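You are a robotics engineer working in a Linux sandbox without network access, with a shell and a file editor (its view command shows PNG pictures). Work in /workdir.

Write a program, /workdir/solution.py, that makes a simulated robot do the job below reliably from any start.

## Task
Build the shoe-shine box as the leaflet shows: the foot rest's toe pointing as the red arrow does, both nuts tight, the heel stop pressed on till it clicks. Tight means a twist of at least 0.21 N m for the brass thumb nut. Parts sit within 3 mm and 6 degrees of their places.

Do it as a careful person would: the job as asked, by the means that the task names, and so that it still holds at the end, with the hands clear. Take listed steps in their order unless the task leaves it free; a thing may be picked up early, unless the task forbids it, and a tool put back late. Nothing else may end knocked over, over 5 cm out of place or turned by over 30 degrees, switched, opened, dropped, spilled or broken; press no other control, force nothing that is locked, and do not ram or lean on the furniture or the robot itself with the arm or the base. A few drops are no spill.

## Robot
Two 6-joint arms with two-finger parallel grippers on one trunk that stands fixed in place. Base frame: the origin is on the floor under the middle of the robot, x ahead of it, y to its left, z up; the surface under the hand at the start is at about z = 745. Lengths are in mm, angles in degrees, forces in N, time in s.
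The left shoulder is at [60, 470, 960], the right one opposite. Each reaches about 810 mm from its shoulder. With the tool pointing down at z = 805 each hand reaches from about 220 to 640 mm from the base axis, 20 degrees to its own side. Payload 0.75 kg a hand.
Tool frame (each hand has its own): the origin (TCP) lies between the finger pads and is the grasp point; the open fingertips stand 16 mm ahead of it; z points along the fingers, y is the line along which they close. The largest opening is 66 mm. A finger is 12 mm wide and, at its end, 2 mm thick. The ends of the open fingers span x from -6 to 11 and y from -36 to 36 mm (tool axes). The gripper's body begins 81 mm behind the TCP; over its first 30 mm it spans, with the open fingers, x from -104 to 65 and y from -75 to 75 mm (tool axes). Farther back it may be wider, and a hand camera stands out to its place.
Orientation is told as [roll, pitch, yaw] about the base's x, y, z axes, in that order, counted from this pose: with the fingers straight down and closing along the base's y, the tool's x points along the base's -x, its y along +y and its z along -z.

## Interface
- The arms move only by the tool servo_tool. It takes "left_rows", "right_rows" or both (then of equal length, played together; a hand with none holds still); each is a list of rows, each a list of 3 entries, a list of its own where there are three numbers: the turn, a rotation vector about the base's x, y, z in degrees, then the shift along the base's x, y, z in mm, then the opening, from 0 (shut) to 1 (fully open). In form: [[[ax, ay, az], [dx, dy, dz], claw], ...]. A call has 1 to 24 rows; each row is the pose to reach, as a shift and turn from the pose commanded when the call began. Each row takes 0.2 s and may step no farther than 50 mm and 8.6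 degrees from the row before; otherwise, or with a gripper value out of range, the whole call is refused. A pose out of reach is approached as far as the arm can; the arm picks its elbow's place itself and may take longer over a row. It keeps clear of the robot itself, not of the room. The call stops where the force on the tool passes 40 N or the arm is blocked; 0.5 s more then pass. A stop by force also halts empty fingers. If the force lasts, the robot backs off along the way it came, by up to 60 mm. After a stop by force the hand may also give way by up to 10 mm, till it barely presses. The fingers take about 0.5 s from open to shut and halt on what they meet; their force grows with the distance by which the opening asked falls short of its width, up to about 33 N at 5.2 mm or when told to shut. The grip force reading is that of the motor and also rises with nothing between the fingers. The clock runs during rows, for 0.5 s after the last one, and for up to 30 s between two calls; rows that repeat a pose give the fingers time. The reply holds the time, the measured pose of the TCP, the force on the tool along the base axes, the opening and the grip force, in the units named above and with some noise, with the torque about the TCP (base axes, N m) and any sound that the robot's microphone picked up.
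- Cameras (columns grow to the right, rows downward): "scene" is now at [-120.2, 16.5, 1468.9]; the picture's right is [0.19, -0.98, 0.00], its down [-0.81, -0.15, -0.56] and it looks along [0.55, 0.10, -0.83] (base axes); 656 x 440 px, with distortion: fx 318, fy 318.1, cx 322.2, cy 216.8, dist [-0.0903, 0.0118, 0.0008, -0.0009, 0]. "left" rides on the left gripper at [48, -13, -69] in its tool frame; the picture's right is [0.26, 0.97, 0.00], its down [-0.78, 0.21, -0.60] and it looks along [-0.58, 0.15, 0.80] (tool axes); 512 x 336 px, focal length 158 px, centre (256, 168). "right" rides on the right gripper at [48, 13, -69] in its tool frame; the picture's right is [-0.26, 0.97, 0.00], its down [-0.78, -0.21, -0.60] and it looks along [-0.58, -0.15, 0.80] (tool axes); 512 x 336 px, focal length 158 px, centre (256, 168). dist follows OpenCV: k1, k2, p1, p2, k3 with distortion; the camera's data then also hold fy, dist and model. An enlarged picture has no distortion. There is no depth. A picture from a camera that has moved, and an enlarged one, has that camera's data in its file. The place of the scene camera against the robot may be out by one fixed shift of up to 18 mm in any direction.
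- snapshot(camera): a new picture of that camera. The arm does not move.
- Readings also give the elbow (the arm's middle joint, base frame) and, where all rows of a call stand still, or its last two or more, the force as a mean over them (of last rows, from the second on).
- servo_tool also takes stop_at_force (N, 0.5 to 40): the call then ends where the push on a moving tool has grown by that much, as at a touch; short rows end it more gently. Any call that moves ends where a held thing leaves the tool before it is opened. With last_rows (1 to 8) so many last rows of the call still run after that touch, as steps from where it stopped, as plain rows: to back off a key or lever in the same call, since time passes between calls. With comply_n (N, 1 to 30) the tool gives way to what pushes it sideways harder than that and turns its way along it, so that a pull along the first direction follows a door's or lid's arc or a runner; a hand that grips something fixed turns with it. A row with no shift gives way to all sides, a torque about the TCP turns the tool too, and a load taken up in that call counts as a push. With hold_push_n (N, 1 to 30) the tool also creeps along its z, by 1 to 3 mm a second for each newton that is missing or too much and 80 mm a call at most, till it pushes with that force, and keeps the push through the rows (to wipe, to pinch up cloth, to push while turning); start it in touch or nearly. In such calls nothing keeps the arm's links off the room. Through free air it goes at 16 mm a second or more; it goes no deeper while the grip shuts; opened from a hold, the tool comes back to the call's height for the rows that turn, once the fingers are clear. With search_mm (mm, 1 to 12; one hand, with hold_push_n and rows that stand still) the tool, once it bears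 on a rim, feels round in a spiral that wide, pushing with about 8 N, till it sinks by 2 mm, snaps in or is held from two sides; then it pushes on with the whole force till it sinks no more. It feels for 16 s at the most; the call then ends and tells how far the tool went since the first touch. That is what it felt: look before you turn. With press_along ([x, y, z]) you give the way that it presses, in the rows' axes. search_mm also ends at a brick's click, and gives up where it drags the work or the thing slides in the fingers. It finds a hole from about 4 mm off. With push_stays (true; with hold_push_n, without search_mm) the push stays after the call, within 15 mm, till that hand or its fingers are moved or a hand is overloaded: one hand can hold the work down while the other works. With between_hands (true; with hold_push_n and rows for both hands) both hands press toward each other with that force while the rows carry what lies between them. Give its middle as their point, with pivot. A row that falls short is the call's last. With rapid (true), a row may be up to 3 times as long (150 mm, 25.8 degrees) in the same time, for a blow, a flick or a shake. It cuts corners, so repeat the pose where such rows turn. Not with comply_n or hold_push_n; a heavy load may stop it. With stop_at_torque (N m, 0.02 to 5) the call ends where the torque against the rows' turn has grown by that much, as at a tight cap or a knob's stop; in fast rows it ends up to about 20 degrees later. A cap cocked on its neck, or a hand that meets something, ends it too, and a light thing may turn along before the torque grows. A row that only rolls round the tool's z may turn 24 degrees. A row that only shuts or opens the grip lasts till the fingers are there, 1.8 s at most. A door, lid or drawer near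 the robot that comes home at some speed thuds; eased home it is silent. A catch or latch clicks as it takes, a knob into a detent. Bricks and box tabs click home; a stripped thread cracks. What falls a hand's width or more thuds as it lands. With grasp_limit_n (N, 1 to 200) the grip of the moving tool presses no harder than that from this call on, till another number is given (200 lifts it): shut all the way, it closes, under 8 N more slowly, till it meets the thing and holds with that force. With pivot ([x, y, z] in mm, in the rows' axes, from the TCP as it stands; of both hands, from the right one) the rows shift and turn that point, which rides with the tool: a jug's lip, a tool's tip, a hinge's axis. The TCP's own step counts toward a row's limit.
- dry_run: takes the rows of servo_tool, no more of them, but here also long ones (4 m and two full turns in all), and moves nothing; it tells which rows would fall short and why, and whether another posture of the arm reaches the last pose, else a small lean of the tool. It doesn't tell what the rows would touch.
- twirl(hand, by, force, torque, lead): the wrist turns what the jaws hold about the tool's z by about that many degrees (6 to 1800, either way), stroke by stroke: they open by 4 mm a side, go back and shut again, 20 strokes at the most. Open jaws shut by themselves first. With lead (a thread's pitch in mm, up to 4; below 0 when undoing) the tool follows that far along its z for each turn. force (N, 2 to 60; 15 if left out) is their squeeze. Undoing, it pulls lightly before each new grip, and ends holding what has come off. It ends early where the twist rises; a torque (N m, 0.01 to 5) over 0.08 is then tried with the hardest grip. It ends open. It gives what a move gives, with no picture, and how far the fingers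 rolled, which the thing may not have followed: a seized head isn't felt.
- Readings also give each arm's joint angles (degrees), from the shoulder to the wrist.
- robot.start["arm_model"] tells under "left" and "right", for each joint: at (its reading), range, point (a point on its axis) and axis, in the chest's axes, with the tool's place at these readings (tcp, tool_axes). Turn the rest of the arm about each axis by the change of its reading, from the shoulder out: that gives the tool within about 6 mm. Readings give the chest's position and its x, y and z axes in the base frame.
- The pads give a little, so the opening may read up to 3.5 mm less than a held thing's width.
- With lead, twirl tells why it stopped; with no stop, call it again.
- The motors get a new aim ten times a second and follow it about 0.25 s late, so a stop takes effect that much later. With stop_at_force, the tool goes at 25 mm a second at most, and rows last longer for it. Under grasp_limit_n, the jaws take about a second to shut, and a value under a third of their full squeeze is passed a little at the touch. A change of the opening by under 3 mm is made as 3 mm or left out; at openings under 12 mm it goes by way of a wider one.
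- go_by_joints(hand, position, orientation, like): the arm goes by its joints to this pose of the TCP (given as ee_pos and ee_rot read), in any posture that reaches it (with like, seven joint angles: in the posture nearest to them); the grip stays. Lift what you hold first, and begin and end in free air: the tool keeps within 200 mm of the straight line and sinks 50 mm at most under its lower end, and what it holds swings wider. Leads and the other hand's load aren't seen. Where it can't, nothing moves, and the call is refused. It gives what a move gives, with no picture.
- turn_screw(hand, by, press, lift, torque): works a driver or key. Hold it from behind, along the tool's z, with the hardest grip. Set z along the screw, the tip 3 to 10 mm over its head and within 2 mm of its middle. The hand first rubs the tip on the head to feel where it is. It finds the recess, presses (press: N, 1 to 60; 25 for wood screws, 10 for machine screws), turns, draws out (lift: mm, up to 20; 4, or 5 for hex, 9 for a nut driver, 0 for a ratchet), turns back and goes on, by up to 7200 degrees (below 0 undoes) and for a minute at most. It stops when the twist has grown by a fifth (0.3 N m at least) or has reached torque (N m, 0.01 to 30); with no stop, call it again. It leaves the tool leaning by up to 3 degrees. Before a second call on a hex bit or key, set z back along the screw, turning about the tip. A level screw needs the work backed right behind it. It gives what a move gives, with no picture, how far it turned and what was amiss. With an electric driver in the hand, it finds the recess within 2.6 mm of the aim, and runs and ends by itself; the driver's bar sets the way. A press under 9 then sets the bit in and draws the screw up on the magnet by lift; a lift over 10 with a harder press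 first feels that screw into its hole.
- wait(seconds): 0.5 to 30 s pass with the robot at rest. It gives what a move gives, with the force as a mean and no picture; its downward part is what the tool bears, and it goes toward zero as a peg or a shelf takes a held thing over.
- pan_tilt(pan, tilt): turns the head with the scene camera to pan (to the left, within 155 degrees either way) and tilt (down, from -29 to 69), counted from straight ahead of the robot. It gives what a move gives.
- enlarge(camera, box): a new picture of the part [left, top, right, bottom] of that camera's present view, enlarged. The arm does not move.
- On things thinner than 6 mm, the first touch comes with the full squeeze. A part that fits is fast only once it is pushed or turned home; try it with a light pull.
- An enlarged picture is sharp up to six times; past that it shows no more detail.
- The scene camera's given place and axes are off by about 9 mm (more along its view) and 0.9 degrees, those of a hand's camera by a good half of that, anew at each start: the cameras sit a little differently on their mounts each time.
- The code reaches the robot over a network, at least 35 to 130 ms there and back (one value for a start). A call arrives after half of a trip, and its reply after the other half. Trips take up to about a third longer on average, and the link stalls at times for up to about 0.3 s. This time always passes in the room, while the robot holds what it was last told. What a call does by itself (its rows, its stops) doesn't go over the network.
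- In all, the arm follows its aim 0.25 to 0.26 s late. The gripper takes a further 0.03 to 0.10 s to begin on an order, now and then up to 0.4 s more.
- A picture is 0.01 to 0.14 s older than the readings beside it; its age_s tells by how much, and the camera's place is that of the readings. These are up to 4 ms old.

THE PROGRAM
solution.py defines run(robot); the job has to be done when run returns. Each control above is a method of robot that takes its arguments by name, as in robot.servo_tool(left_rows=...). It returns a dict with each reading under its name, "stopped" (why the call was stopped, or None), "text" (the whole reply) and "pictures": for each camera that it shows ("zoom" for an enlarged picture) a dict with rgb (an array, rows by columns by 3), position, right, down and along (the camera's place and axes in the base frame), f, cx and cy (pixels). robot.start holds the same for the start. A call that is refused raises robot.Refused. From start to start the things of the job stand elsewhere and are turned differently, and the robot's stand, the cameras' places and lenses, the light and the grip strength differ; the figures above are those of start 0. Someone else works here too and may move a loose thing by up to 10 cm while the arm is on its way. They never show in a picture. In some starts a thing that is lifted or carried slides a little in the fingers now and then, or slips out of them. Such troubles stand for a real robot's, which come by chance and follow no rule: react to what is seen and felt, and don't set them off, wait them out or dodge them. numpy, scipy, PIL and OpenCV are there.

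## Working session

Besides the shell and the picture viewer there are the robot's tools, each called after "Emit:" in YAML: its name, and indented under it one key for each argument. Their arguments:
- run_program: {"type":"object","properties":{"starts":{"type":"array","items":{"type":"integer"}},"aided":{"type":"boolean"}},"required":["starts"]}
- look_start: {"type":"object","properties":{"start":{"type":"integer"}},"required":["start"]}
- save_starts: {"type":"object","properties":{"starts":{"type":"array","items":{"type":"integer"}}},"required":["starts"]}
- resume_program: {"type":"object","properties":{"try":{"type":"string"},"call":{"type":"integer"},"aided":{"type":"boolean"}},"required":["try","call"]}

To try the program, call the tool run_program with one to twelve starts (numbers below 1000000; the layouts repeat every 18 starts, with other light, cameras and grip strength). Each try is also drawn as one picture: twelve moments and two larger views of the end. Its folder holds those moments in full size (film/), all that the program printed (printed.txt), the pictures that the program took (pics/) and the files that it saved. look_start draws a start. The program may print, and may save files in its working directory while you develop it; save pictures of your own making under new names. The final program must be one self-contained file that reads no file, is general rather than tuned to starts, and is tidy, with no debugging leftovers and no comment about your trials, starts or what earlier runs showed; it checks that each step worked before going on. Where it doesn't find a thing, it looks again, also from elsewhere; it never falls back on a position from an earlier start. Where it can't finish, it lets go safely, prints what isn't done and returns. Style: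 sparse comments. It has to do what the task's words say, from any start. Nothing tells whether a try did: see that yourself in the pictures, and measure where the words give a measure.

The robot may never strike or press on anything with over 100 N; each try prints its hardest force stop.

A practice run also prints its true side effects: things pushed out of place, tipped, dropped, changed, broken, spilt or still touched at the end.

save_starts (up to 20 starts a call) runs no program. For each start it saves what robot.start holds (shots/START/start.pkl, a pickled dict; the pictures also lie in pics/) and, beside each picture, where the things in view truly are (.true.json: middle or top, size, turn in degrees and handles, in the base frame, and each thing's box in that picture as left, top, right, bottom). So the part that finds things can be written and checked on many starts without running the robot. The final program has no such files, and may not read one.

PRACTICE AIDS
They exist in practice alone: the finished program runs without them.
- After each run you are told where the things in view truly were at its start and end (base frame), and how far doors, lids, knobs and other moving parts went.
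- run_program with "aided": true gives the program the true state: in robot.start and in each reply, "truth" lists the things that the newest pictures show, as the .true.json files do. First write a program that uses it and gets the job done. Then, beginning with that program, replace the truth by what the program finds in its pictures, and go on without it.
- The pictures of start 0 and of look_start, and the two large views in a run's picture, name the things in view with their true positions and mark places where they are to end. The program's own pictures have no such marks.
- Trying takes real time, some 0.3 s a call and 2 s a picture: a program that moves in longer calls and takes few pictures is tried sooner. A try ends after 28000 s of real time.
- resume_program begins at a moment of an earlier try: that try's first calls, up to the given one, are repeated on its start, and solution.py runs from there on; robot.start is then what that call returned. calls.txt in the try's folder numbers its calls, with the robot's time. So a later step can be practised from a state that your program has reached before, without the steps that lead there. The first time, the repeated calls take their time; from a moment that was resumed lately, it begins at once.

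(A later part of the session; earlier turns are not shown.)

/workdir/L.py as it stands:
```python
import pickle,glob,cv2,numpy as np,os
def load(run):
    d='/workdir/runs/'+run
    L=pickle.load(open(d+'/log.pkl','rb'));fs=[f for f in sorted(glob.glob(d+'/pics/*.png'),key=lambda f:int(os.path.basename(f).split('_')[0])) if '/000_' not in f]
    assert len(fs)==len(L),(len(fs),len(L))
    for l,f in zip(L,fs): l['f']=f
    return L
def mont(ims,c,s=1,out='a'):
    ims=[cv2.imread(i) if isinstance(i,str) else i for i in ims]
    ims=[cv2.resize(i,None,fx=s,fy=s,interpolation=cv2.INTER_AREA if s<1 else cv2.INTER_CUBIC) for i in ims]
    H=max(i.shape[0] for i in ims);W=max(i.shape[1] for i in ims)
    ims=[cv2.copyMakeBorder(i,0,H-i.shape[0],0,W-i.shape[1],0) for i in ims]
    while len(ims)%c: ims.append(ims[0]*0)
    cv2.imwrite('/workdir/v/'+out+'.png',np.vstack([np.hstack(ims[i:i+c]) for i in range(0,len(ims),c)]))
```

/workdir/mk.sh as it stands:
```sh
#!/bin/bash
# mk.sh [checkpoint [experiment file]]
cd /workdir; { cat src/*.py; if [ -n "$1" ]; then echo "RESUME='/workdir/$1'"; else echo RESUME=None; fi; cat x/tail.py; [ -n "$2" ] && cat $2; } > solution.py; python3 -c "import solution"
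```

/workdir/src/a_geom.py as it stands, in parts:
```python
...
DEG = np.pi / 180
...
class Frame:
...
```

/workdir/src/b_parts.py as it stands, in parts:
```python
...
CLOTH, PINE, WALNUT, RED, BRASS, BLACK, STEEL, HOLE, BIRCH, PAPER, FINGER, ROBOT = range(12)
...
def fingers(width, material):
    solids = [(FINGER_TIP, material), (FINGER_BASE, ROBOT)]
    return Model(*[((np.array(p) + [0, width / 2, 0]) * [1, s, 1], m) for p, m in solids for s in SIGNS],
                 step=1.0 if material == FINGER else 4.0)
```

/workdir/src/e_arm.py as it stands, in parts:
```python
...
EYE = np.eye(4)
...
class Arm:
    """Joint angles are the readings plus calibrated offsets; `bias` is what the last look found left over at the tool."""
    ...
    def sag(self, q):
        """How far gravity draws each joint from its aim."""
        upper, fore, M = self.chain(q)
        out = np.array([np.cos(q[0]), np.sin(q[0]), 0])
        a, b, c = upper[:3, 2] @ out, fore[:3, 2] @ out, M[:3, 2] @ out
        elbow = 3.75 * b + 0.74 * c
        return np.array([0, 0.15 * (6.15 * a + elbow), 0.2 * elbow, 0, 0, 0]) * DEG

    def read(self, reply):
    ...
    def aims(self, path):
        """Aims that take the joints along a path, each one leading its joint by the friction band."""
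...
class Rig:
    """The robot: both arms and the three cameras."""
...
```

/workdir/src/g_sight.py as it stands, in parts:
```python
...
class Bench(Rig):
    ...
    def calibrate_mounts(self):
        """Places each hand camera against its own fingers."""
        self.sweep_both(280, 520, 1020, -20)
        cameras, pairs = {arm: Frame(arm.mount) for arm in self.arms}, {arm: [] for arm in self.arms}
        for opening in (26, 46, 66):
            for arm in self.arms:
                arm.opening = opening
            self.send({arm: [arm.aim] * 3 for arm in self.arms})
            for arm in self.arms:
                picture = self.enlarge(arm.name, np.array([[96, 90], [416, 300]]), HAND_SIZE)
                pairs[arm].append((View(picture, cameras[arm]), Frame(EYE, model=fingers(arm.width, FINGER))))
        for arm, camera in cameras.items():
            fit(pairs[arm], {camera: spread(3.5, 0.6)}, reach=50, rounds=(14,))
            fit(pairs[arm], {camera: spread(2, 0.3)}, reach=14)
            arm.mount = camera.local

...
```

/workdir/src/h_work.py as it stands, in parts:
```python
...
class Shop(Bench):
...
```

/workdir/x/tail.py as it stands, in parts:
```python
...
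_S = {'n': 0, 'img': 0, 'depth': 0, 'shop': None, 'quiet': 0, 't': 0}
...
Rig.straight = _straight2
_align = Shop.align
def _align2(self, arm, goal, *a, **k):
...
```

```bash
cd /workdir; cut -c1-190 runs/011_start0/log.txt | awk 'NR<4 || NR>40' | head -150
```

```text
   2  calibrate_mounts t2 c1
  12   fit#1  | T[-0.0 -0.0 0.0 -0.0 -0.0 -0.0]
  12   fit#2  | T[-0.0 -0.0 0.0 -0.0 -0.0 -0.0]
  49   fit#38 floo:0.70/315 | T[-1.4 -0.3 -0.5 0.1 0.5 0.1]
  49   fit#39 floo:0.88/279 | T[1.9 -1.1 -0.8 0.4 0.4 0.0]
  49   fit#40 floo:0.79/273 | T[-0.4 1.9 -1.5 0.3 -0.0 0.2]
  49   fit#41 floo:0.86/344 | T[1.0 -0.3 -1.1 0.1 0.4 0.0]
  49   fit#42 floo:0.85/300 | T[1.8 0.0 -0.3 -0.1 0.2 -0.1]
  49   fit#43 floo:0.83/210 | T[-0.9 -1.2 -0.5 0.0 -0.1 -0.1]
  49  CK
  49  bring_floor L t90 c19
  49   carry . . t90 c20
  52    fit#44 floo:0.78/303 | T[0.0 -2.0 0.0 -0.2 -0.6 -0.2] floo[-3.5 -1.0 0.0 -0.0 -0.0 0.0]
  54      mv miss [-0.91  2.45 -8.16] [0.42 0.51 0.24] F [ 8.8 -6.7 -1. ] w 26.0
  55      mv miss [ 1.77 -1.26  5.61] [-0.25 -0.39 -0.21] F [ 2.2 -2.1 -1.8] w 26.0
  56      mv miss [ 0.29 -0.37  0.08] [-0.15  0.14  0.23] F [ 6.  -4.8  0.2] w 26.0
  59    fit#45 floo:0.88/203 | T[0.2 0.5 -0.2 -0.2 0.3 -0.0] floo[0.9 -0.2 -0.0 0.0 -0.0 -0.1]
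  61      mv miss [ 1.7  -3.85  0.62] [-0.6   0.1  -0.43] F [-4.1 -7.1 -0.5] w 26.0
  62      mv miss [2.66 0.27 0.34] [ 0.41 -0.13 -0.29] F [-3.5 -5.   0. ] w 26.0
  63      mv miss [ 1.38 -2.35 -0.68] [-0.3   0.2  -0.19] F [2.  4.8 0.5] w 26.0
  70    fit#46 floo:0.70/297 | T[-0.0 -0.7 -0.0 -0.0 -0.6 -0.1] floo[-3.0 7.5 -0.0 -0.0 0.0 0.6]
  71    fit#47 floo:0.76/199 | T[0.3 0.1 -1.5 -0.0 0.4 -0.0] floo[2.2 -2.3 -0.0 -0.0 -0.0 -0.2]
  73  CK
  73  approach L post(538.6 476.6 751.0 y56.6 t0.0) g(4.0 0.0 90.0 y0.0 t0.0) t143 c22
  74   inspect L post(538.6 476.6 751.0 y56.6 t0.0) t148 c22
  75    fit#48 post:0.10/185 | post[0.9 5.0 0.0 -0.0 0.0 0.0]
  75    fit#49 post:0.10/291 | post[0.2 -0.9 -0.0 -0.0 -0.0 1.2]
  76    -> False
  76   -> False
  76  approach L post(529.1 481.4 745.0 y7.2 t0.0) g(4.0 0.0 90.0 y0.0 t0.0) t148 c24
  77   inspect L post(529.1 481.4 745.0 y7.2 t0.0) t153 c24
  78    fit#50 post:0.57/189 | post[2.6 1.6 0.3 -0.1 0.0 -0.4]
  78    fit#51 post:0.59/189 | post[-0.1 -0.2 0.2 -0.1 0.0 0.1]
  78    fit#52 post:0.64/192 | T[-0.1 0.0 1.3 -0.1 0.0 0.0] post[-0.2 -0.1 0.0 -0.0 -0.0 0.3]
  78    -> True
  78   -> True
  78  pick L post(531.1 483.0 745.6 y7.3 t0.2) g(4.0 0.0 90.0 y0.0 t0.0) t153 c24
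  80     mv miss [-0.37 -0.14 -0.94] [0.01 0.02 0.09] F [ 4.2  0.5 -1.5] w 40.7
  81     mv miss [-0.12  0.26 -1.  ] [0.01 0.12 0.17] F [ 0.3 -0.2  1.7] w 40.7
  82     mv miss [-1.41  0.15 -2.11] [-0.01  0.34 -0.03] F [ 3.1 -0.2 -2.2] w 40.7
  83     mv miss [-0.59  0.06  0.09] [0.01 0.04 0.27] F [ 1.7  1.2 -2.9] w 40.7
  87   fit#53 post:0.29/245 | post[2.9 1.6 1.1 0.0 -2.4 -0.2]
  87   fit#54 post:0.32/255 | post[2.1 1.5 3.7 -0.3 -1.7 0.7]
  87   fit#55 post:0.26/335 | post[4.6 2.1 -6.9 0.6 -3.5 -1.4]
  87  insert L post (-112.0 -66.0 4.0 y180.0 t0.0) t162 c25
  90   fit#56 post:0.27/228 | post[2.7 1.4 0.6 0.2 -2.5 -1.3]
  90   fit#57 post:0.29/256 | post[1.9 1.6 4.7 -0.0 -1.8 -0.4]
  90   fit#58 post:0.23/262 | post[1.1 1.4 10.0 -0.1 -1.4 -0.7]
  93   fit#59 floo:0.85/724 post:0.44/663 | T[-1.6 -1.2 -0.6 -0.2 0.2 -0.0] post[1.7 1.8 1.5 -0.0 0.0 0.5] floo[2.1 -2.1 -0.0 -0.0 -0.0 0.0]
  93     off [9.0 -4.7 6.7 0.1 -0.0 -0.0]
  94     mv miss [ 1.24  2.98 -1.16] [0.25 0.1  0.12] F [ 4.3 -7.1 -1. ] w 27.0
  95     mv miss [ 1.55  1.71 -0.67] [0.01 0.03 0.42] F [-3.7  5.8 -0.9] w 27.0
  96     mv miss [2.26 1.01 1.34] [-0.11 -0.04  0.53] F [-4.8  7.7 -0.6] w 27.0
  97     mv miss [2.27 1.63 0.54] [ 0.09 -0.05  0.16] F [-1.2  1.5 -0.1] w 27.0
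  98     mv miss [ 1.67  2.35 -1.46] [0.17 0.02 0.16] F [ 1.3 -2.2  0.4] w 27.0
 101   fit#60 floo:0.83/753 post:0.50/475 | T[-1.5 -0.9 -1.0 -0.2 0.1 -0.0] post[0.2 -0.6 -0.4 -2.0 -0.1 -0.2] floo[0.0 -0.3 -0.0 -0.0 -0.0 0.0]
 101     off [-2.0 0.9 0.5 -2.0 0.0 -0.1]
 102     mv miss [-0.02 -0.09 -0.85] [-0.15  0.01  0.42] F [ 3.9 -6.6 -1.4] w 27.0
 103     mv miss [-0.2   0.56 -0.85] [ 0.02 -0.01  0.1 ] F [-3.1  3.9  0.4] w 27.0
 104     mv miss [-0.15  0.24 -0.85] [-0.05 -0.03  0.1 ] F [-2.1  3.8 -0.1] w 27.0
 105     mv miss [-0.14  0.12 -0.75] [-0.06 -0.04  0.1 ] F [-2.4  4.2  0.1] w 27.0
 106     mv miss [-0.12  0.   -0.75] [-0.07 -0.05 -0.11] F [-2.5  3.1 -0.8] w 27.0
 109   fit#61 floo:0.83/752 post:0.49/452 | T[-1.2 -0.7 -0.7 -0.1 -0.0 -0.0] post[0.1 0.1 -0.3 -0.1 0.1 0.0] floo[0.1 -0.0 -0.0 -0.0 -0.0 -0.0]
 109     off [-0.1 -0.1 -1.3 -0.2 -0.1 -0.1]
 109   CK
 110     mv miss [-0.17  0.99 -0.82] [0.2  0.08 0.22] F [ 1.9 -0.8  1.2] w 27.0
 111     mv miss [-0.54 -0.46  6.57] [-0.04 -0.09  0.15] F [-1.4  1.4  9.6] w 27.0
 111   let_go L floor(299.2 111.4 745.0 y90.4 t0.0) t185 c27
 114   verify L post(365.1 -0.1 750.1 y-89.5 t0.1) (-112.0 -66.0 4.0 y180.0 t0.0) t188 c27
 117    fit#62 floo:0.86/693 post:0.65/701 | T[-1.4 -0.5 -1.6 0.1 0.1 0.0] post[-0.2 0.5 -0.8 -0.5 -0.1 -0.2] floo[-0.0 0.1 -0.0 -0.0 -0.0 -0.0]
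 117     PLACED post [-0.2 -0.3 0.4 -0.5 0.0 -0.1]
 117  CK
 117  approach L post(431.4 204.1 745.0 y66.5 t0.0) g(0.0 -4.0 90.0 y0.0 t0.0) t188 c27
 118   inspect L post(431.4 204.1 745.0 y66.5 t0.0) t193 c27
 119    fit#63 post:0.00/282 | post[0.7 -0.5 0.0 -0.0 -0.0 -2.3]
 119    fit#64 post:0.00/283 | post[0.2 -0.2 0.0 0.0 0.0 1.0]
 120    -> False
 120   -> False
 120  approach L post(641.8 195.9 745.0 y52.3 t0.0) g(0.0 0.3 90.6 y-90.0 t20.0) t193 c32
 121   inspect L post(641.8 195.9 745.0 y52.3 t0.0) t200 c33
 122    fit#65 post:0.47/284 | post[5.0 4.7 -0.6 -0.2 0.0 3.5]
 122    fit#66 post:0.64/327 | post[-0.2 0.4 -0.6 0.1 0.0 0.4]
 122    fit#67 post:0.74/317 | T[-0.5 -0.1 -2.1 0.0 -0.2 0.0] post[-0.1 1.0 -0.0 -0.0 0.0 0.3]
 122    -> False
 122   -> False
 122  approach L post(642.5 202.2 743.7 y-123.5 t0.2) g(-0.0 -0.3 90.6 y90.0 t20.0) t200 c33
 123   inspect L post(642.5 202.2 743.7 y-123.5 t0.2) t202 c33
 124    fit#68 post:0.61/324 | post[0.2 -1.9 -0.6 0.1 -0.0 -0.5]
 124    fit#69 post:0.65/316 | post[-0.0 0.2 -0.5 0.0 -0.0 0.0]
 124    fit#70 post:0.75/307 | T[-0.4 -0.0 -1.9 -0.0 -0.4 0.0] post[-0.2 1.1 -0.0 -0.0 -0.0 0.3]
 124    -> True
 124   -> True
 124  pick L post(642.1 202.5 742.5 y-123.6 t0.3) g(-0.0 -0.3 90.6 y90.0 t20.0) t202 c33
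 126     mv miss [-0.11 -1.48  1.92] [ 0.14  0.18 -0.33] F [-7.3  3.1  0.4] w 39.9
 127     mv miss [ 0.8  -1.57  3.03] [-0.13 -0.29  0.22] F [ 8.3 -3.  -0.4] w 39.9
 128     mv miss [-2.16 -0.11 -3.42] [0.3  0.43 0.1 ] F [-6.1  2.3  0. ] w 39.9
 129     mv miss [-0.17 -0.48 -0.41] [ 0.09 -0.04  0.15] F [-0.4 -0.3 -2.8] w 39.9
 133   fit#71 post:0.32/259 | post[-1.7 0.3 3.9 1.0 -0.4 -0.0]
 133   fit#72 post:0.33/259 | post[-1.6 0.1 4.9 1.6 -0.5 0.2]
 133   fit#73 post:0.41/255 | post[-1.3 0.8 2.6 0.2 -2.0 -0.6]
 133  insert L post (-112.0 66.0 4.0 y90.0 t0.0) t211 c34
 136   fit#74 post:0.36/262 | post[-1.5 -0.7 4.0 0.6 -0.6 -0.2]
 136   fit#75 post:0.32/261 | post[-1.4 -0.3 4.3 1.1 -0.7 -1.1]
 136   fit#76 post:0.52/254 | post[-1.1 0.8 2.1 -0.1 -2.3 -0.3]
 139   fit#77 floo:0.54/581 post:0.58/648 post:0.46/343 | T[2.1 -0.9 -0.6 0.0 0.2 0.1] post[0.1 -0.2 0.1 -0.1 -0.1 0.5] floo[-0.7 -0.3 0.0 0.0 0.0 -0.1]
 139     off [2.9 -3.8 5.5 -0.5 -2.3 0.3]
 140     mv miss [ 1.63 -0.58 -0.87] [ 0.1   0.27 -0.13] F [0.4 0.2 1.2] w 27.0
 141     mv miss [ 1.02 -2.09  3.38] [-0.38 -0.19  0.35] F [ 2.4 -4.  -1.8] w 27.0
 142     mv miss [-0.8  -0.51 -1.05] [-0.2  -0.09 -0.29] F [-1.1 -0.6  0.7] w 27.0
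 143     mv miss [ 0.61  0.53 -1.35] [-0.02 -0.24  0.16] F [-1.5  2.3  0.7] w 27.0
 144     mv miss [-0.16  1.6  -1.76] [ 0.22 -0.08  0.17] F [-1.2  2.7 -0.3] w 27.0
 147   fit#78 floo:0.52/617 post:0.57/661 post:0.47/369 | T[1.7 -1.0 -0.8 -0.0 0.2 0.0] post[-0.1 -0.2 -0.3 -0.4 0.0 0.0] floo[-0.2 -0.1 -0.0 0.0 -0.0 0.1]
 147     off [0.2 -1.7 0.2 -0.6 0.2 0.2]
 148     mv miss [ 0.13 -0.49  0.51] [-0.08  0.05  0.03] F [ 1.3 -4.2 -1.2] w 27.0
 149     mv miss [ 0.57  0.62 -0.99] [-0.01 -0.11 -0.01] F [ 0.7 -0.6 -1. ] w 27.0
 150     mv miss [-1.12  0.92 -0.2 ] [0.11 0.32 0.13] F [ 2.3 -1.8 -3. ] w 27.0
 151     mv miss [ 0.72 -0.74  0.92] [-0.18 -0.27  0.15] F [-0.3  2.2  0. ] w 27.0
 152     mv miss [-0.25  0.29 -1.59] [ 0.17 -0.17 -0.36] F [-3.1  3.7  0.6] w 27.0
 155   fit#79 floo:0.54/604 post:0.56/666 post:0.52/370 | T[2.0 -1.4 -0.7 -0.1 0.1 0.1] post[-0.0 -0.1 -0.3 -0.3 -0.0 0.0] floo[-0.1 0.1 -0.0 0.0 -0.0 -0.0]
 155     off [0.5 -0.4 -2.1 -0.3 0.2 -0.4]
 156     mv miss [-0.01 -0.59  1.18] [-0.07 -0.1  -0.2 ] F [ 1.1 -3.2 -2.5] w 27.0
 157     mv miss [-0.55 -1.11 -0.94] [-0.15  0.12  0.18] F [-0.1  0.6  0.5] w 27.0
 158     mv miss [-1.6   2.39 -1.15] [ 0.5   0.26 -0.05] F [-0.1 -1.6 -1.3] w 27.0
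 159     mv miss [ 0.79 -0.4   1.99] [ 0.05 -0.17 -0.2 ] F [-0.5  0.9 -2.9] w 27.0
 160     mv miss [ 0.52 -2.45 -0.03] [-0.24  0.01  0.06] F [-0.7 -0.7  1.2] w 27.0
 163   fit#80 floo:0.56/643 post:0.60/659 post:0.50/357 | T[2.2 -1.3 -0.6 -0.0 -0.0 0.1] post[-0.2 0.4 0.5 0.6 0.2 -0.0] floo[-0.0 -0.2 -0.0 0.0 -0.0 -0.1]
 163     off [-0.7 2.9 0.4 0.9 0.1 0.1]
 164     mv miss [ 0.39  0.58 -0.54] [0.04 0.03 0.04] F [-1.   4.3  0.3] w 27.0
 165     mv miss [-1.06 -0.04  0.25] [0.09 0.24 0.14] F [-0.5  1.8 -1.3] w 27.0
 166     mv miss [ 1.06 -1.31  1.79] [-0.42 -0.26  0.  ] F [ 2.  -3.8 -1.3] w 27.0
 167     mv miss [-1.04 -0.46  0.06] [-0.18  0.18  0.1 ] F [-1.6  3.3  0. ] w 27.0
 168     mv miss [-1.07  1.17 -0.45] [0.23 0.19 0.07] F [-1.6  2.4  0.4] w 27.0
 168   CK
 169     mv miss [ 0.01 -0.56  1.51] [-0.11  0.17  0.25] F [-0.8 -0.7  2. ] w 27.0
 170     mv miss [-0.03 -2.75  6.17] [-0.57 -0.01  0.15] F [-1.   4.1 10.3] w 27.0
 170   let_go L floor(299.6 110.4 745.0 y90.2 t0.0) t244 c37
 173   verify L post(234.0 -4.4 749.2 y-179.7 t0.5) (-112.0 66.0 4.0 y90.0 t0.0) t247 c37
 176    fit#81 floo:0.40/680 post:0.65/658 post:0.51/292 | T[1.9 -1.4 -0.7 -0.1 0.2 0.2] post[0.2 -2.4 0.2 -0.6 0.0 0.2] floo[0.1 -0.3 -0.0 0.0 0.0 -0.0]
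 176     PLACED post [0.2 0.2 0.4 -0.1 0.1 0.3]
 176  CK
 176  approach L post(740.9 450.2 745.0 y24.2 t0.0) g(-9.5 -0.0 86.4 y180.0 t30.0) t247 c37
 177   inspect L post(740.9 450.2 745.0 y24.2 t0.0) t254 c38
 178    fit#82 post:0.38/306 | post[0.2 3.9 -0.6 0.1 -0.2 -2.0]
 178    fit#83 post:0.59/288 | post[-0.5 -0.0 -0.6 -0.0 0.1 -0.2]
 178    fit#84 post:0.69/289 | T[0.7 -0.1 -1.6 -0.1 0.0 -0.0] post[-0.6 0.2 -0.0 -0.0 0.0 -0.1]
 178    -> False
 178   -> False
 178  approach L post(740.5 454.1 743.8 y-158.1 t0.3) g(9.5 0.0 86.4 y0.0 t30.0) t254 c38
 179   inspect L post(740.5 454.1 743.8 y-158.1 t0.3) t255 c38
 180    fit#85 post:0.64/291 | post[0.0 -0.3 -0.4 -0.0 0.1 0.2]
```

View /workdir/runs/011_start0/film.png

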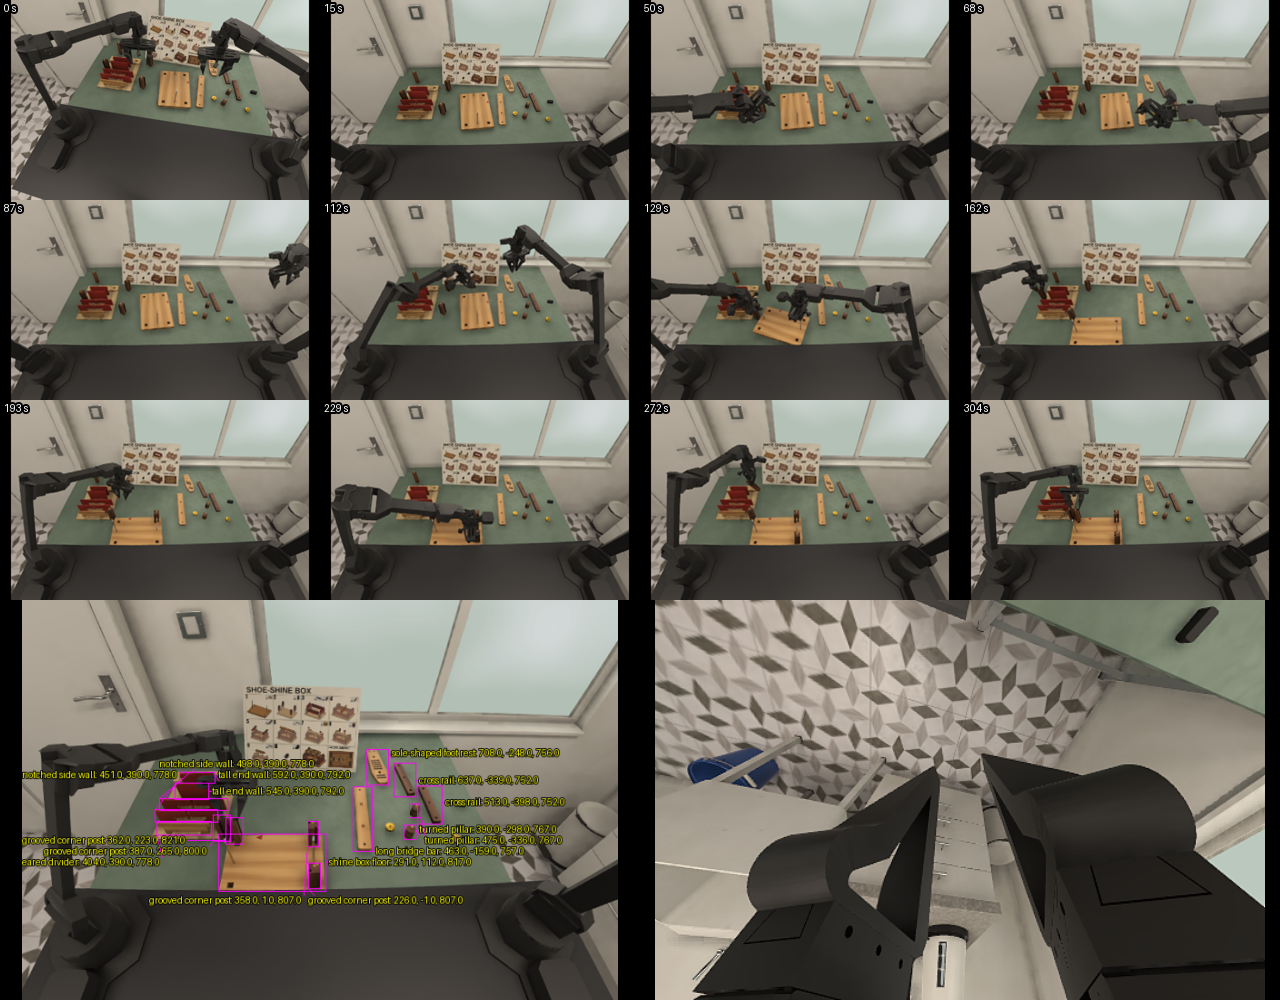

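```bash
cd /workdir; python3 - <<'E'
p='src/g_sight.py';s=open(p).read()
s=s.replace("{arm: Frame(arm.mount) for arm in self.arms}","{arm: Frame(arm.mount, arm.tool) for arm in self.arms}").replace("Frame(EYE, model=fingers(arm.width, FINGER))","Frame(EYE, arm.tool, fingers(arm.width, FINGER))")
open(p,'w').write(s)
p='x/tail.py';s=open(p).read()
s=s.replace("_align = Shop.align","""_send = Rig.send
def _send2(self, aims, **k):
    d = {a.name: dict(n=_S['n'] + 1, aim0=a.aim.copy(), r0=a.reading.copy(), track=np.array(t), slack=a.slack.copy(), play=a.play.copy(), off=a.offsets.copy(), held=a.held and a.held.kind, opening=a.opening, k=k) for a, t in aims.items()}
    try: _send(self, aims, **k)
    finally:
        for a in aims: d[a.name].update(r1=a.reading.copy(), F=a.force, w=a.width)
        with open('moves.pkl', 'ab') as f: pickle.dump(d, f)
Rig.send = _send2
_align = Shop.align""")
open(p,'w').write(s)
E
./mk.sh; grep -n "^5[2-6] \|^9[4-5] " -A12 runs/011_start0/replies.txt | grep -v right_ | cut -c1-200 | head -40; ls runs/011_start0; ls runs/00[89]* runs/010* -d
```

```text
580:52 enlarge {'camera': 'left', 'box': [64, 0, 461, 261]} 1.29 times; it has an f, cx and cy of its own
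581:53 servo_tool {} time: 103.0
582-left_ee_pos: [556.8, 21.4, 866.6]
583-left_ee_rot: [-1.5, 29.4, 110.5]
584-left_wrist_force: [1.3, 0.5, 1.0]
585-left_wrist_torque: [0.08, 0.04, 0.04]
586-left_grip_width: 26.0
587-left_grip_force: 0.1
588-left_joint angles: [38.1, 56.7, 0.0, 39.9, 16.0, 58.0, 143.5]
589-left_elbow: [283.0, 294.9, 1075.0]
--
602:54 servo_tool {} time: 104.0
603-left_ee_pos: [554.1, 22.3, 860.3]
604-left_ee_rot: [-1.1, 29.3, 110.7]
605-left_wrist_force: [8.8, -6.7, -1.0]
606-left_wrist_torque: [0.07, 0.02, 0.04]
607-left_grip_width: 26.0
608-left_grip_force: 0.0
609-left_joint angles: [38.1, 56.3, 0.0, 41.8, 16.5, 56.8, 143.0]
610-left_elbow: [281.8, 296.1, 1077.0]
--
623:55 servo_tool {} time: 105.0
624-left_ee_pos: [556.9, 18.5, 874.0]
625-left_ee_rot: [-1.8, 30.2, 109.9]
626-left_wrist_force: [2.2, -2.1, -1.8]
627-left_wrist_torque: [0.07, 0.03, -0.07]
628-left_grip_width: 26.0
629-left_grip_force: 0.1
630-left_joint angles: [38.2, 56.3, 0.0, 39.5, 16.5, 58.1, 143.0]
631-left_elbow: [282.2, 294.8, 1076.9]
--
644:56 servo_tool {} time: 106.0
645-left_ee_pos: [555.4, 19.4, 868.5]
646-left_ee_rot: [-1.2, 29.9, 110.6]
647-left_wrist_force: [6.0, -4.8, 0.2]
648-left_wrist_torque: [0.07, -0.05, -0.06]
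649-left_grip_width: 26.0
650-left_grip_force: 0.1
651-left_joint angles: [38.2, 56.2, 0.0, 40.6, 16.6, 57.5, 143.3]
652-left_elbow: [282.2, 294.8, 1076.9]
calls.txt
ck
film
film.png
log.txt
ov
pics
printed.txt
replies.txt
solution.py
runs/008_start0
runs/008_start1
runs/009_start1
runs/010_start1
```

Emit:
run_program:
  starts: [0,4]

```text
start 0: the program ran to its end; ended at 430 s after 370 calls; force stops 0; side effects: sb side1 is still touched; picture: runs/012_start0/film.png
truly, at the start (base frame, mm): shine box floor middle [450.0, 6.0, 817.0], turned 5.0 degrees; grooved corner post middle [634.0, 198.0, 800.0], turned -123.0 degrees; grooved corner post middle [731.0, 453.0, 800.0], turned -158.0 degrees; grooved corner post middle [424.0, 205.0, 800.0], turned -22.0 degrees; grooved corner post middle [529.0, 477.0, 806.0], turned 8.0 degrees; notched side wall middle [451.0, 390.0, 778.0], turned -90.0 degrees; tall end wall middle [545.0, 390.0, 792.0], turned -90.0 degrees; notched side wall middle [498.0, 390.0, 778.0], turned -90.0 degrees; tall end wall middle [592.0, 390.0, 792.0], turned -90.0 degrees; eared divider middle [404.0, 390.0, 778.0], turned -90.0 degrees; cross rail middle [637.0, -339.0, 752.0], turned 96.0 degrees; turned pillar middle [390.0, -298.0, 767.0], turned -83.0 degrees; cross rail middle [513.0, -398.0, 752.0], turned -87.0 degrees; turned pillar middle [475.0, -336.0, 767.0], turned 180.0 degrees; long bridge bar middle [463.0, -159.0, 757.0], turned -3.0 degrees; sole-shaped foot rest middle [708.0, -248.0, 756.0], turned -175.0 degrees
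truly, at the end (base frame, mm): shine box floor middle [299.0, 109.0, 817.0], turned 90.0 degrees; grooved corner post middle [366.0, 221.0, 807.0], turned 0.0 degrees; grooved corner post middle [233.0, 221.0, 807.0], turned 90.0 degrees; grooved corner post middle [233.0, -3.0, 807.0], turned 180.0 degrees; grooved corner post middle [365.0, -4.0, 807.0], turned -90.0 degrees; notched side wall middle [225.0, 109.0, 793.0], turned -90.0 degrees; tall end wall middle [545.0, 390.0, 792.0], turned -90.0 degrees; notched side wall middle [372.0, 108.0, 878.0], turned -90.0 degrees; tall end wall middle [592.0, 390.0, 792.0], turned -90.0 degrees; eared divider middle [404.0, 390.0, 778.0], turned -90.0 degrees; cross rail middle [637.0, -339.0, 752.0], turned 96.0 degrees; turned pillar middle [390.0, -298.0, 767.0], turned -83.0 degrees; cross rail middle [513.0, -398.0, 752.0], turned -87.0 degrees; turned pillar middle [475.0, -336.0, 767.0], turned 180.0 degrees; long bridge bar middle [463.0, -159.0, 757.0], turned -3.0 degrees; sole-shaped foot rest middle [708.0, -248.0, 756.0], turned -175.0 degrees
EXC Setback('stuck')

start 4: the program ran to its end; ended at 284 s after 204 calls; force stops 0; side effects: none; picture: runs/012_start4/film.png
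truly, at the start (base frame, mm): shine box floor middle [490.0, 98.0, 817.0], turned -163.0 degrees; grooved corner post middle [798.0, 437.0, 800.0], turned 142.0 degrees; grooved corner post middle [616.0, 491.0, 806.0], turned -146.0 degrees; grooved corner post middle [325.0, 323.0, 800.0], turned 98.0 degrees; grooved corner post middle [631.0, 265.0, 800.0], turned 132.0 degrees; notched side wall middle [492.0, 400.0, 778.0], turned -90.0 degrees; tall end wall middle [586.0, 400.0, 792.0], turned -90.0 degrees; notched side wall middle [539.0, 400.0, 778.0], turned -90.0 degrees; tall end wall middle [633.0, 400.0, 792.0], turned -90.0 degrees; eared divider middle [445.0, 400.0, 778.0], turned -90.0 degrees; cross rail middle [619.0, -297.0, 752.0], turned -89.0 degrees; turned pillar middle [740.0, -457.0, 767.0], turned -129.0 degrees; cross rail middle [610.0, -387.0, 752.0], turned -92.0 degrees; turned pillar middle [499.0, -220.0, 767.0], turned -5.0 degrees; long bridge bar middle [561.0, -112.0, 757.0], turned -179.0 degrees; sole-shaped foot rest middle [668.0, -217.0, 756.0], turned 1.0 degrees
truly, at the end (base frame, mm): shine box floor middle [300.0, 108.0, 817.0], turned -91.0 degrees; grooved corner post middle [798.0, 437.0, 800.0], turned 142.0 degrees; grooved corner post middle [233.0, -4.0, 807.0], turned 179.0 degrees; grooved corner post middle [236.0, 220.0, 807.0], turned 89.0 degrees; grooved corner post middle [368.0, 219.0, 807.0], turned -1.0 degrees; notched side wall middle [492.0, 400.0, 778.0], turned -90.0 degrees; tall end wall middle [586.0, 400.0, 792.0], turned -90.0 degrees; notched side wall middle [539.0, 400.0, 778.0], turned -90.0 degrees; tall end wall middle [633.0, 400.0, 792.0], turned -90.0 degrees; eared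 divider middle [445.0, 400.0, 778.0], turned -90.0 degrees; cross rail middle [619.0, -297.0, 752.0], turned -89.0 degrees; turned pillar middle [740.0, -457.0, 767.0], turned -129.0 degrees; cross rail middle [610.0, -387.0, 752.0], turned -92.0 degrees; turned pillar middle [499.0, -220.0, 767.0], turned -5.0 degrees; long bridge bar middle [561.0, -112.0, 757.0], turned -179.0 degrees; sole-shaped foot rest middle [668.0, -217.0, 756.0], turned 1.0 degrees
EXC AttributeError("'NoneType' object has no attribute 'grasp'")
```

```bash
cd /workdir; cat > x/mv.py <<'E'
exec(open('/workdir/x/dv2.py').read())
def moves(run,h='left'):
    out=[]
    with open('/workdir/runs/%s/moves.pkl'%run,'rb') as f:
        while True:
            try: d=pickle.load(f)
            except EOFError: break
            if h in d: out.append(d[h])
    return out
E
cat > t22.py <<'E'
exec(open('x/mv.py').read())
arm=Arm('left');M=moves(sys.argv[1]);a,b=int(sys.argv[2]),int(sys.argv[3])
f=lambda v:' '.join('%5.2f'%x for x in v/DEG)
for m in M:
    if a<=m['n']<=b:
        q=m['r1']+m['off'];e=m['track'][-1]-m['r1']+arm.sag(q)
        print('%3d %2d'%(m['n'],len(m['track'])),'mv',f(np.clip(m['r1']-m['r0'],-9.99*DEG,9.99*DEG)),'| err',f(e),'| w',f(m['play'][:3,1]),'b',f(m['play'][:3,0]),(m['held'] or '')[:2],'%d'%(q[2]/DEG))
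E
grep -n "off \[\|PLACED\|insert\|fit#[1-4] " runs/012_start0/log.txt | cut -c1-130 | head -40; python3 t22.py 012_start0 49 150
```

```text
2:  12   fit#1 x:0.92/198 x:0.95/233 x:0.86/252 | T[-3.6 3.2 -5.5 -0.3 -0.2 0.2]
3:  12   fit#2 x:0.91/199 x:0.94/229 x:0.87/251 | T[0.0 0.0 -0.1 -0.0 -0.0 -0.0]
4:  12   fit#3 x:0.93/198 x:0.95/225 x:0.93/250 | T[-0.4 3.2 -6.5 0.0 -0.1 -0.0]
5:  12   fit#4 x:0.92/198 x:0.94/225 x:0.93/246 | T[-0.0 0.0 -0.1 -0.0 0.0 0.0]
78:  85  insert L post (-112.0 -66.0 4.0 y180.0 t0.0) t162 c27
83:  91     off [4.7 -3.2 1.4 0.1 -0.3 -0.9]
90:  99     off [-0.3 -0.5 2.6 -0.4 -0.0 0.1]
97: 107     off [0.6 0.5 0.2 0.2 -0.2 0.1]
104: 115     off [3.6 2.1 -0.8 0.4 -0.5 -0.1]
116: 128     PLACED post [0.2 0.1 1.0 -0.3 0.0 0.2]
145: 143  insert L post (-112.0 66.0 4.0 y90.0 t0.0) t216 c35
148: 148     off [-0.0 0.4 0.8 0.1 0.4 -0.7]
155: 156     off [0.1 1.4 4.6 -0.0 -0.2 0.0]
162: 164     off [1.1 -2.1 -1.8 0.0 0.0 -0.1]
169: 172     off [-0.8 0.6 1.0 0.1 -0.0 0.1]
181: 185     PLACED post [0.3 -0.0 0.6 -0.1 0.0 0.2]
204: 199  insert L post (112.0 -66.0 4.0 y-90.0 t0.0) t267 c39
207: 205     off [4.4 -2.4 1.6 0.2 -0.2 0.4]
214: 213     off [-0.5 -0.2 2.8 0.1 0.2 0.0]
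219: 219     off [0.3 -0.2 0.0 -0.0 -0.1 0.1]
226: 227     PLACED post [0.1 0.5 0.2 -0.0 0.2 0.1]
249: 241  insert L post (112.0 66.0 4.0 y0.0 t0.0) t318 c42
252: 247     off [1.9 2.2 -1.1 1.8 -0.5 -1.1]
259: 255     off [0.1 -0.5 2.7 -0.2 -0.0 0.0]
266: 263     PLACED post [-0.2 0.3 0.4 0.1 -0.0 -0.0]
283: 275  insert L side wall (0.0 73.5 18.0 y0.0 t0.0) t354 c45
286: 281     off [-0.8 2.3 1.4 -1.0 -0.0 -0.0]
293: 290     off [0.1 -0.6 2.7 0.1 0.1 -0.0]
300: 299     off [-0.7 0.8 1.0 0.3 0.1 0.1]
307: 308     off [0.8 -0.3 -0.3 -0.3 -0.2 0.3]
319: 322     PLACED side wall [0.1 -0.2 0.4 -1.0 -0.3 0.2]
333: 331  insert L side wall (0.0 -73.5 18.0 y0.0 t0.0) t406 c51
337: 337     off [-0.8 1.3 1.0 -1.8 0.0 -0.2]
344: 346     off [-0.9 -1.0 2.3 -0.1 0.1 -0.1]
351: 355     off [-1.0 -1.2 1.4 -0.3 0.4 0.2]
357: 363     off [-0.4 1.1 0.8 0.1 -0.0 -0.1]
363: 370     off [-0.2 1.0 2.3 0.8 0.2 -0.0]
371:    self.insert(arm, *move.target)
375:  File "solution.py", line 1516, in insert
 50 30 mv -9.99  9.99 -9.99 -9.99 -9.99 -9.99 | err -0.18  1.09 -0.79  0.01 -0.10 -0.98 | w  0.27  0.63  0.58 b -0.12  0.01 -0.21  58
 53 11 mv -2.21  9.99 -9.99  3.41  4.46 -5.41 | err -0.26  1.04  0.19 -0.36  0.28  0.42 | w  0.28  0.72  0.63 b -0.10 -0.31  0.10  39
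 54  2 mv -0.00  0.47 -1.07 -0.41  0.98  0.41 | err -0.26  0.57 -0.14 -0.08 -0.15  0.04 | w  0.28  0.72  0.55 b -0.10 -0.31  0.31  38
 55  1 mv -0.03 -0.17  0.62  0.63 -0.54 -0.91 | err -0.27 -0.84  0.44 -0.08 -0.04 -0.42 | w  0.29  0.70  0.34 b -0.07 -0.14  0.01  39
 56  2 mv  0.01 -0.21  0.13 -0.35  0.02  0.60 | err -0.30 -0.87  0.36 -0.34 -0.08  0.20 | w  0.29  0.81  0.36 b -0.05 -0.02 -0.02  39
 64  3 mv  0.12 -0.08  0.24 -0.22 -0.26  0.32 | err -0.29 -0.50  0.06 -0.05  0.20 -0.14 | w  0.30  0.82  0.36 b -0.04  0.00 -0.02  39
 65  4 mv -0.11 -0.01 -1.06  0.34  2.12 -1.15 | err -0.23 -1.18 -1.19  0.23  0.25 -0.64 | w  0.30  0.82  0.36 b -0.04  0.00 -0.02  38
 66 38 mv  2.17 -9.99  9.99 -9.99 -9.99  9.99 | err -0.03  1.31  0.54 -0.59 -0.33  0.81 | w  0.30  0.82  0.36 b -0.04  0.00 -0.02  138
 68  3 mv  0.04  0.50  0.04 -0.30  0.04  0.30 | err -0.00 -0.50 -0.03  0.20 -0.05 -0.50 | w  0.30  0.82  0.36 b -0.04  0.00 -0.02  138
 69  5 mv  0.34 -8.31 -4.96  9.99  9.99 -9.99 | err  0.07 -0.63 -0.13  0.35 -0.27 -0.70 | w  0.30  0.82  0.36 b -0.04  0.00 -0.02  133
 74 15 mv  9.99  9.99 -9.99  9.99  9.99  9.99 | err -0.00  1.14 -0.06  0.08  0.36 -0.02 | w  0.30  0.82  0.36 b -0.04  0.00 -0.02  78
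 77 10 mv -2.86  1.26 -3.15  0.08  2.23  9.99 | err -0.22  0.75  0.49  0.03  0.06  0.18 | w  0.30  0.86  0.32 b -0.04 -0.23  0.31  75
 79  4 mv -0.15 -1.10  8.95 -0.01 -7.75 -1.54 | err -0.26  0.76  0.66  0.23 -0.16 -0.27 | w  0.30  0.84  0.34 b -0.04 -0.09  0.10  84
 80  4 mv -0.06  1.38  1.20 -0.01 -2.29  0.72 | err -0.31  0.74  0.59  0.30 -0.37  0.18 | w  0.30  0.83  0.37 b -0.04 -0.04 -0.11  85
 81  1 mv -0.29 -0.25  0.30  0.49 -0.52 -0.41 | err -0.07 -0.70  0.34 -0.14  0.01 -0.27 | w  0.30  0.82  0.37 b  0.00 -0.00 -0.15  85
 82  2 mv -0.02 -0.02 -0.00  0.03  0.02 -0.37 | err -0.04 -0.68  0.34 -0.17 -0.01  0.10 | w  0.29  0.79  0.37 b -0.10 -0.05 -0.10  85
 83  1 mv -0.00 -0.04  0.02  0.01 -0.28 -0.01 | err  0.10  0.09  0.08 -0.07  0.22 -0.03 | w  0.29  0.79  0.37 b -0.10 -0.05 -0.10  85
 84  5 mv -0.02 -1.68 -1.02 -0.03  2.72 -0.04 | err  0.12 -0.81 -0.41 -0.13  0.18  0.32 | w  0.29  0.79  0.37 b -0.10 -0.05 -0.10 po 84
 86 26 mv -9.99  9.99 -9.99 -0.99  9.99  9.99 | err  0.14  0.84  0.28 -0.05  0.27  0.04 | w  0.29  0.79  0.37 b -0.10 -0.05 -0.10 po 46
 92  3 mv  0.85 -0.00  0.17  0.21  0.39 -0.39 | err  0.26 -0.89  0.69 -0.02 -0.32 -0.45 | w  0.26  0.79  0.35 b -0.36 -0.05  0.04 po 46
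 93  2 mv -0.03 -0.04  0.08  0.08 -0.42 -0.32 | err -0.27 -0.95  0.79 -0.30 -0.12 -0.13 | w  0.12  0.83  0.37 b -0.18  0.01 -0.12 po 47
 94  2 mv -0.07  0.04  0.10 -0.15  0.12  0.23 | err -0.35 -1.03  0.78 -0.23 -0.26  0.19 | w  0.19  0.84  0.38 b -0.09  0.04 -0.21 po 47
 95  2 mv -0.11 -0.07  0.11 -0.00 -0.02  0.19 | err -0.32 -1.01  0.72 -0.24 -0.29  0.04 | w  0.22  0.86  0.38 b -0.05  0.07 -0.26 po 47
 96  1 mv -0.02 -0.00  0.01 -0.34  0.01 -0.04 | err -0.34 -1.02  0.74  0.09 -0.34 -0.38 | w  0.24  0.86  0.38 b -0.02  0.09 -0.27 po 47
100  2 mv -0.04 -0.06  0.84  0.13 -0.85  0.03 | err -0.34 -0.60  0.32  0.27 -0.01 -0.44 | w  0.25  0.87  0.38 b -0.00  0.10 -0.29 po 48
101  1 mv -0.03  0.26 -0.55  0.28  0.44 -0.09 | err -0.33  0.59  0.05  0.04 -0.33 -0.38 | w  0.25  0.87  0.38 b  0.01  0.10 -0.22 po 47
102  1 mv -0.10 -0.30  0.48 -0.02 -0.62 -0.10 | err -0.25 -0.86  0.33 -0.21  0.14 -0.28 | w  0.26  0.83  0.30 b  0.02  0.14 -0.31 po 47
103  1 mv -0.04 -0.05 -0.04 -0.27  0.10  0.00 | err  0.08  0.86 -0.24  0.04  0.08  0.18 | w  0.26  0.83  0.28 b  0.01  0.13 -0.28 po 47
104  1 mv  0.00  0.03 -0.01  0.28 -0.08  0.03 | err  0.31  0.89 -0.34  0.03  0.28  0.18 | w  0.26  0.85  0.33 b  0.01  0.09 -0.22 po 47
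108  1 mv  0.02  0.10  0.01  0.01  0.23  0.01 | err  0.29  0.90 -0.58 -0.23  0.28  0.24 | w  0.27  0.86  0.36 b -0.00  0.07 -0.17 po 47
109  1 mv  0.01  0.04 -0.05 -0.01  0.13  0.01 | err  0.28  0.89 -0.63 -0.24  0.21  0.25 | w  0.27  0.87  0.40 b -0.01  0.06 -0.12 po 47
110  1 mv  0.00  0.04 -0.09  0.00  0.05  0.00 | err  0.28  0.86 -0.62 -0.26  0.18  0.27 | w  0.27  0.87  0.43 b -0.01  0.05 -0.07 po 47
111  1 mv  0.01  0.01 -0.07 -0.02  0.10  0.01 | err  0.24  0.86 -0.59 -0.25  0.09  0.28 | w  0.27  0.88  0.45 b -0.01  0.04 -0.04 po 47
112  1 mv -0.01  0.30 -0.61 -0.09 -0.51 -0.00 | err  0.08  0.57 -0.01 -0.17  0.32  0.29 | w  0.27  0.88  0.46 b -0.01  0.04 -0.02 po 47
116  2 mv  0.03 -0.84  1.50 -0.18  0.17  0.03 | err  0.29 -0.42 -0.54 -0.05  0.51 -0.40 | w  0.27  0.87  0.44 b -0.01  0.07 -0.07 po 48
117  1 mv  0.06  0.44 -0.80  0.01  0.34 -0.02 | err  0.23  0.92 -0.72  0.22  0.23 -0.40 | w  0.27  0.81  0.33 b -0.01 -0.02  0.14 po 47
118  1 mv  0.01  0.11 -0.15  0.01 -0.07  0.00 | err -0.31  0.83 -0.62  0.23  0.28 -0.42 | w  0.27  0.82  0.34 b -0.00 -0.04  0.18 po 47
119  1 mv  0.00  0.02 -0.44  0.25  0.09 -0.07 | err -0.33  0.03 -0.20  0.01  0.21 -0.37 | w  0.27  0.82  0.35 b -0.00 -0.03  0.19 po 47
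120  1 mv -0.02  0.01 -0.01 -0.07  0.17 -0.01 | err -0.32 -0.83  0.55 -0.22 -0.07 -0.36 | w  0.28  0.82  0.33 b  0.01 -0.03  0.14 po 47
121  7 mv -0.05  0.23  1.32 -0.04 -1.60 -0.02 | err -0.29  1.02  0.20 -0.19  0.09 -0.21 | w  0.28  0.82  0.37 b  0.02 -0.02  0.08 po 48
122  5 mv -0.03  0.49  0.75  0.02 -1.39  0.04 | err -0.13  1.34  0.62 -0.21 -0.49  0.21 | w  0.28  0.82  0.37 b  0.02 -0.02  0.08 po 49
123  1 mv  0.02  0.11 -0.47 -0.03  0.63  0.06 | err -0.03 -0.09  0.40  0.00 -0.51 -0.14 | w  0.28  0.82  0.37 b  0.02 -0.02  0.08 po 48
124  2 mv  0.00  0.00 -0.16 -0.04 -0.32  0.01 | err -0.04 -0.09  0.56  0.04 -0.19 -0.15 | w  0.28  0.82  0.37 b  0.02 -0.02  0.08  48
125  5 mv  0.03 -1.75 -5.55  0.07  7.17 -0.21 | err  0.04 -0.84 -0.13 -0.06  0.09 -0.21 | w  0.28  0.82  0.37 b  0.02 -0.02  0.08  43
129 15 mv  9.99 -9.99  9.99  0.44 -9.99 -9.99 | err -0.12  0.94  0.52  0.07 -0.22 -0.74 | w  0.28  0.82  0.35 b  0.02 -0.02 -0.02  82
132  6 mv  4.34 -9.99  9.99 -0.11 -7.19 -9.99 | err  0.23  0.75  0.64 -0.07 -0.27 -0.09 | w  0.25  0.83  0.37 b  0.29 -0.08 -0.13  101
134  1 mv  0.02 -0.35  0.17 -0.06 -0.06  0.57 | err  0.35 -0.69  0.67 -0.13 -0.30  0.67 | w  0.26  0.82  0.38 b  0.17  0.01 -0.23  101
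136  4 mv -1.25  0.99  7.03 -0.23 -7.61 -0.46 | err -0.29  0.84  0.35 -0.03 -0.17 -0.32 | w  0.27  0.78  0.38 b  0.09 -0.05 -0.26  108
137  1 mv -0.00  0.17 -0.08  0.09 -0.00 -0.03 | err  0.26  0.67 -0.44  0.17  0.13 -0.55 | w  0.25  0.78  0.37 b  0.06 -0.05 -0.13  108
138  1 mv  0.02 -0.44 -0.22  0.09  0.09 -0.41 | err  0.26 -0.48 -0.37  0.09  0.09 -0.31 | w  0.26  0.77  0.43 b  0.05 -0.02 -0.04  108
139  4 mv -0.00  2.15  0.93  0.00 -2.77 -0.05 | err  0.27  0.77  0.39 -0.15 -0.09  0.32 | w  0.26  0.72  0.43 b  0.04 -0.09 -0.05  109
140  2 mv  0.04  0.08  0.06 -0.09 -0.19  0.05 | err  0.23  0.69  0.33 -0.07  0.09  0.27 | w  0.26  0.72  0.42 b  0.03 -0.08 -0.03  109
141  1 mv  0.00  0.00  0.00  0.00  0.00  0.00 | err -0.03  0.08  0.03 -0.00 -0.03  0.11 | w  0.26  0.72  0.42 b  0.03 -0.08 -0.03  109
142  5 mv -0.00 -2.30 -1.03 -0.09  3.34  0.02 | err -0.03 -0.64 -0.38  0.15  0.10 -0.23 | w  0.26  0.72  0.42 b  0.03 -0.08 -0.03 po 108
144 21 mv -9.99  9.99 -9.99  0.49  9.99  9.99 | err -0.22  1.03 -0.06 -0.02  0.47 -0.04 | w  0.26  0.72  0.42 b  0.03 -0.08 -0.03 po 74
149  2 mv  0.22  0.47 -0.56 -0.39  0.52 -0.17 | err  0.26  0.75 -0.44 -0.10  0.20 -0.52 | w  0.26  0.74  0.37 b -0.03 -0.23  0.35 po 73
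150  1 mv  0.01  0.04 -0.08  0.19  0.08 -0.38 | err -0.03 -0.84  0.43 -0.05 -0.08 -0.30 | w  0.25  0.73  0.29 b -0.01 -0.15  0.22 po 73
```

```bash
cd /workdir; awk '/def run/{f=1} f' runs/010_start1/solution.py | cut -c1-200 | head -50; grep -n "def aims" -B3 -A14 runs/010_start1/solution.py | cut -c1-160 | head -5;  grep -n "CK" runs/012_start0/log.txt | tr '\n' ' ' | tr -s ' '
```

```text
def run(robot):
    b=Bot(robot);log=[]
    def both(seq,tag='',**kw):
        a={}
        for h in SH:
            c=b.cmd[h];Ms=[fk(h,q0[h]+np.array(d)*D) for d in seq];a[h+'_rows']=[[(rv(M[:3,:3]@c[:3,:3].T)/D).tolist(),(M[:3,3]-c[:3,3]).tolist(),1.] for M in Ms];b.cmd[h]=Ms[-1]
        b.last=robot.servo_tool(**a,**kw);rec(tag)
    def rec(tag):
        log.append(dict(tag=tag,t=b.last['time'],cmd={h:(ik(h,b.cmd[h])-q0[h])/D for h in SH},q={h:(ik(h,b.tcp(h))-q0[h])/D for h in SH},p={h:b.tcp(h) for h in SH},c=dict(b.cmd),F={h:b.last[h+'_wrist_
    for h,g in(('left',1),('right',-1)):
        M=pose([360,140*g,960],-g*40,0,20)
        b.last=robot.go_by_joints(hand=h,position=M[:3,3].tolist(),orientation=Ro.from_matrix(M[:3,:3]@DOWN).as_euler('xyz',degrees=True).tolist());b.cmd[h]=M
    q0={h:ik(h,b.cmd[h]) for h in SH};sg=np.array([1,1,-1,-1,1,-1]);e0=np.eye(6)[0]
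    for k in range(12): both([sg*0],'same')
    for k in range(12): both([sg*0]*4,'same4')
    for a in np.arange(.5,1.5,.025): both([e0*a],'waist')
    both([sg*1.5],'x')
    for a in np.arange(1.5,2.5,.025): both([sg*a],'all')
    both([sg*1.2],'x')
    for k in range(10):
        both([sg*0,-sg*1.5],'x');both([sg*a for a in np.linspace(-1.2,.5,6)]+[sg*.5]*2,'slow')
    for k in range(10):
        both([-sg*1.2],'x');both([sg*.5]*3,'fast')
    for k in range(10):
        both([sg*a*(-1)**i for i,a in enumerate(np.linspace(1,0,12))]+[sg*0],'dither')
    pickle.dump(log,open('log.pkl','wb'))
47: 49 CK 60: 73 CK 110: 120 CK 117: 128 CK 175: 177 CK 182: 185 CK 220: 219 CK 227: 227 CK 260: 255 CK 267: 263 CK 313: 313 CK 320: 322 CK 360: 365 CK 
```

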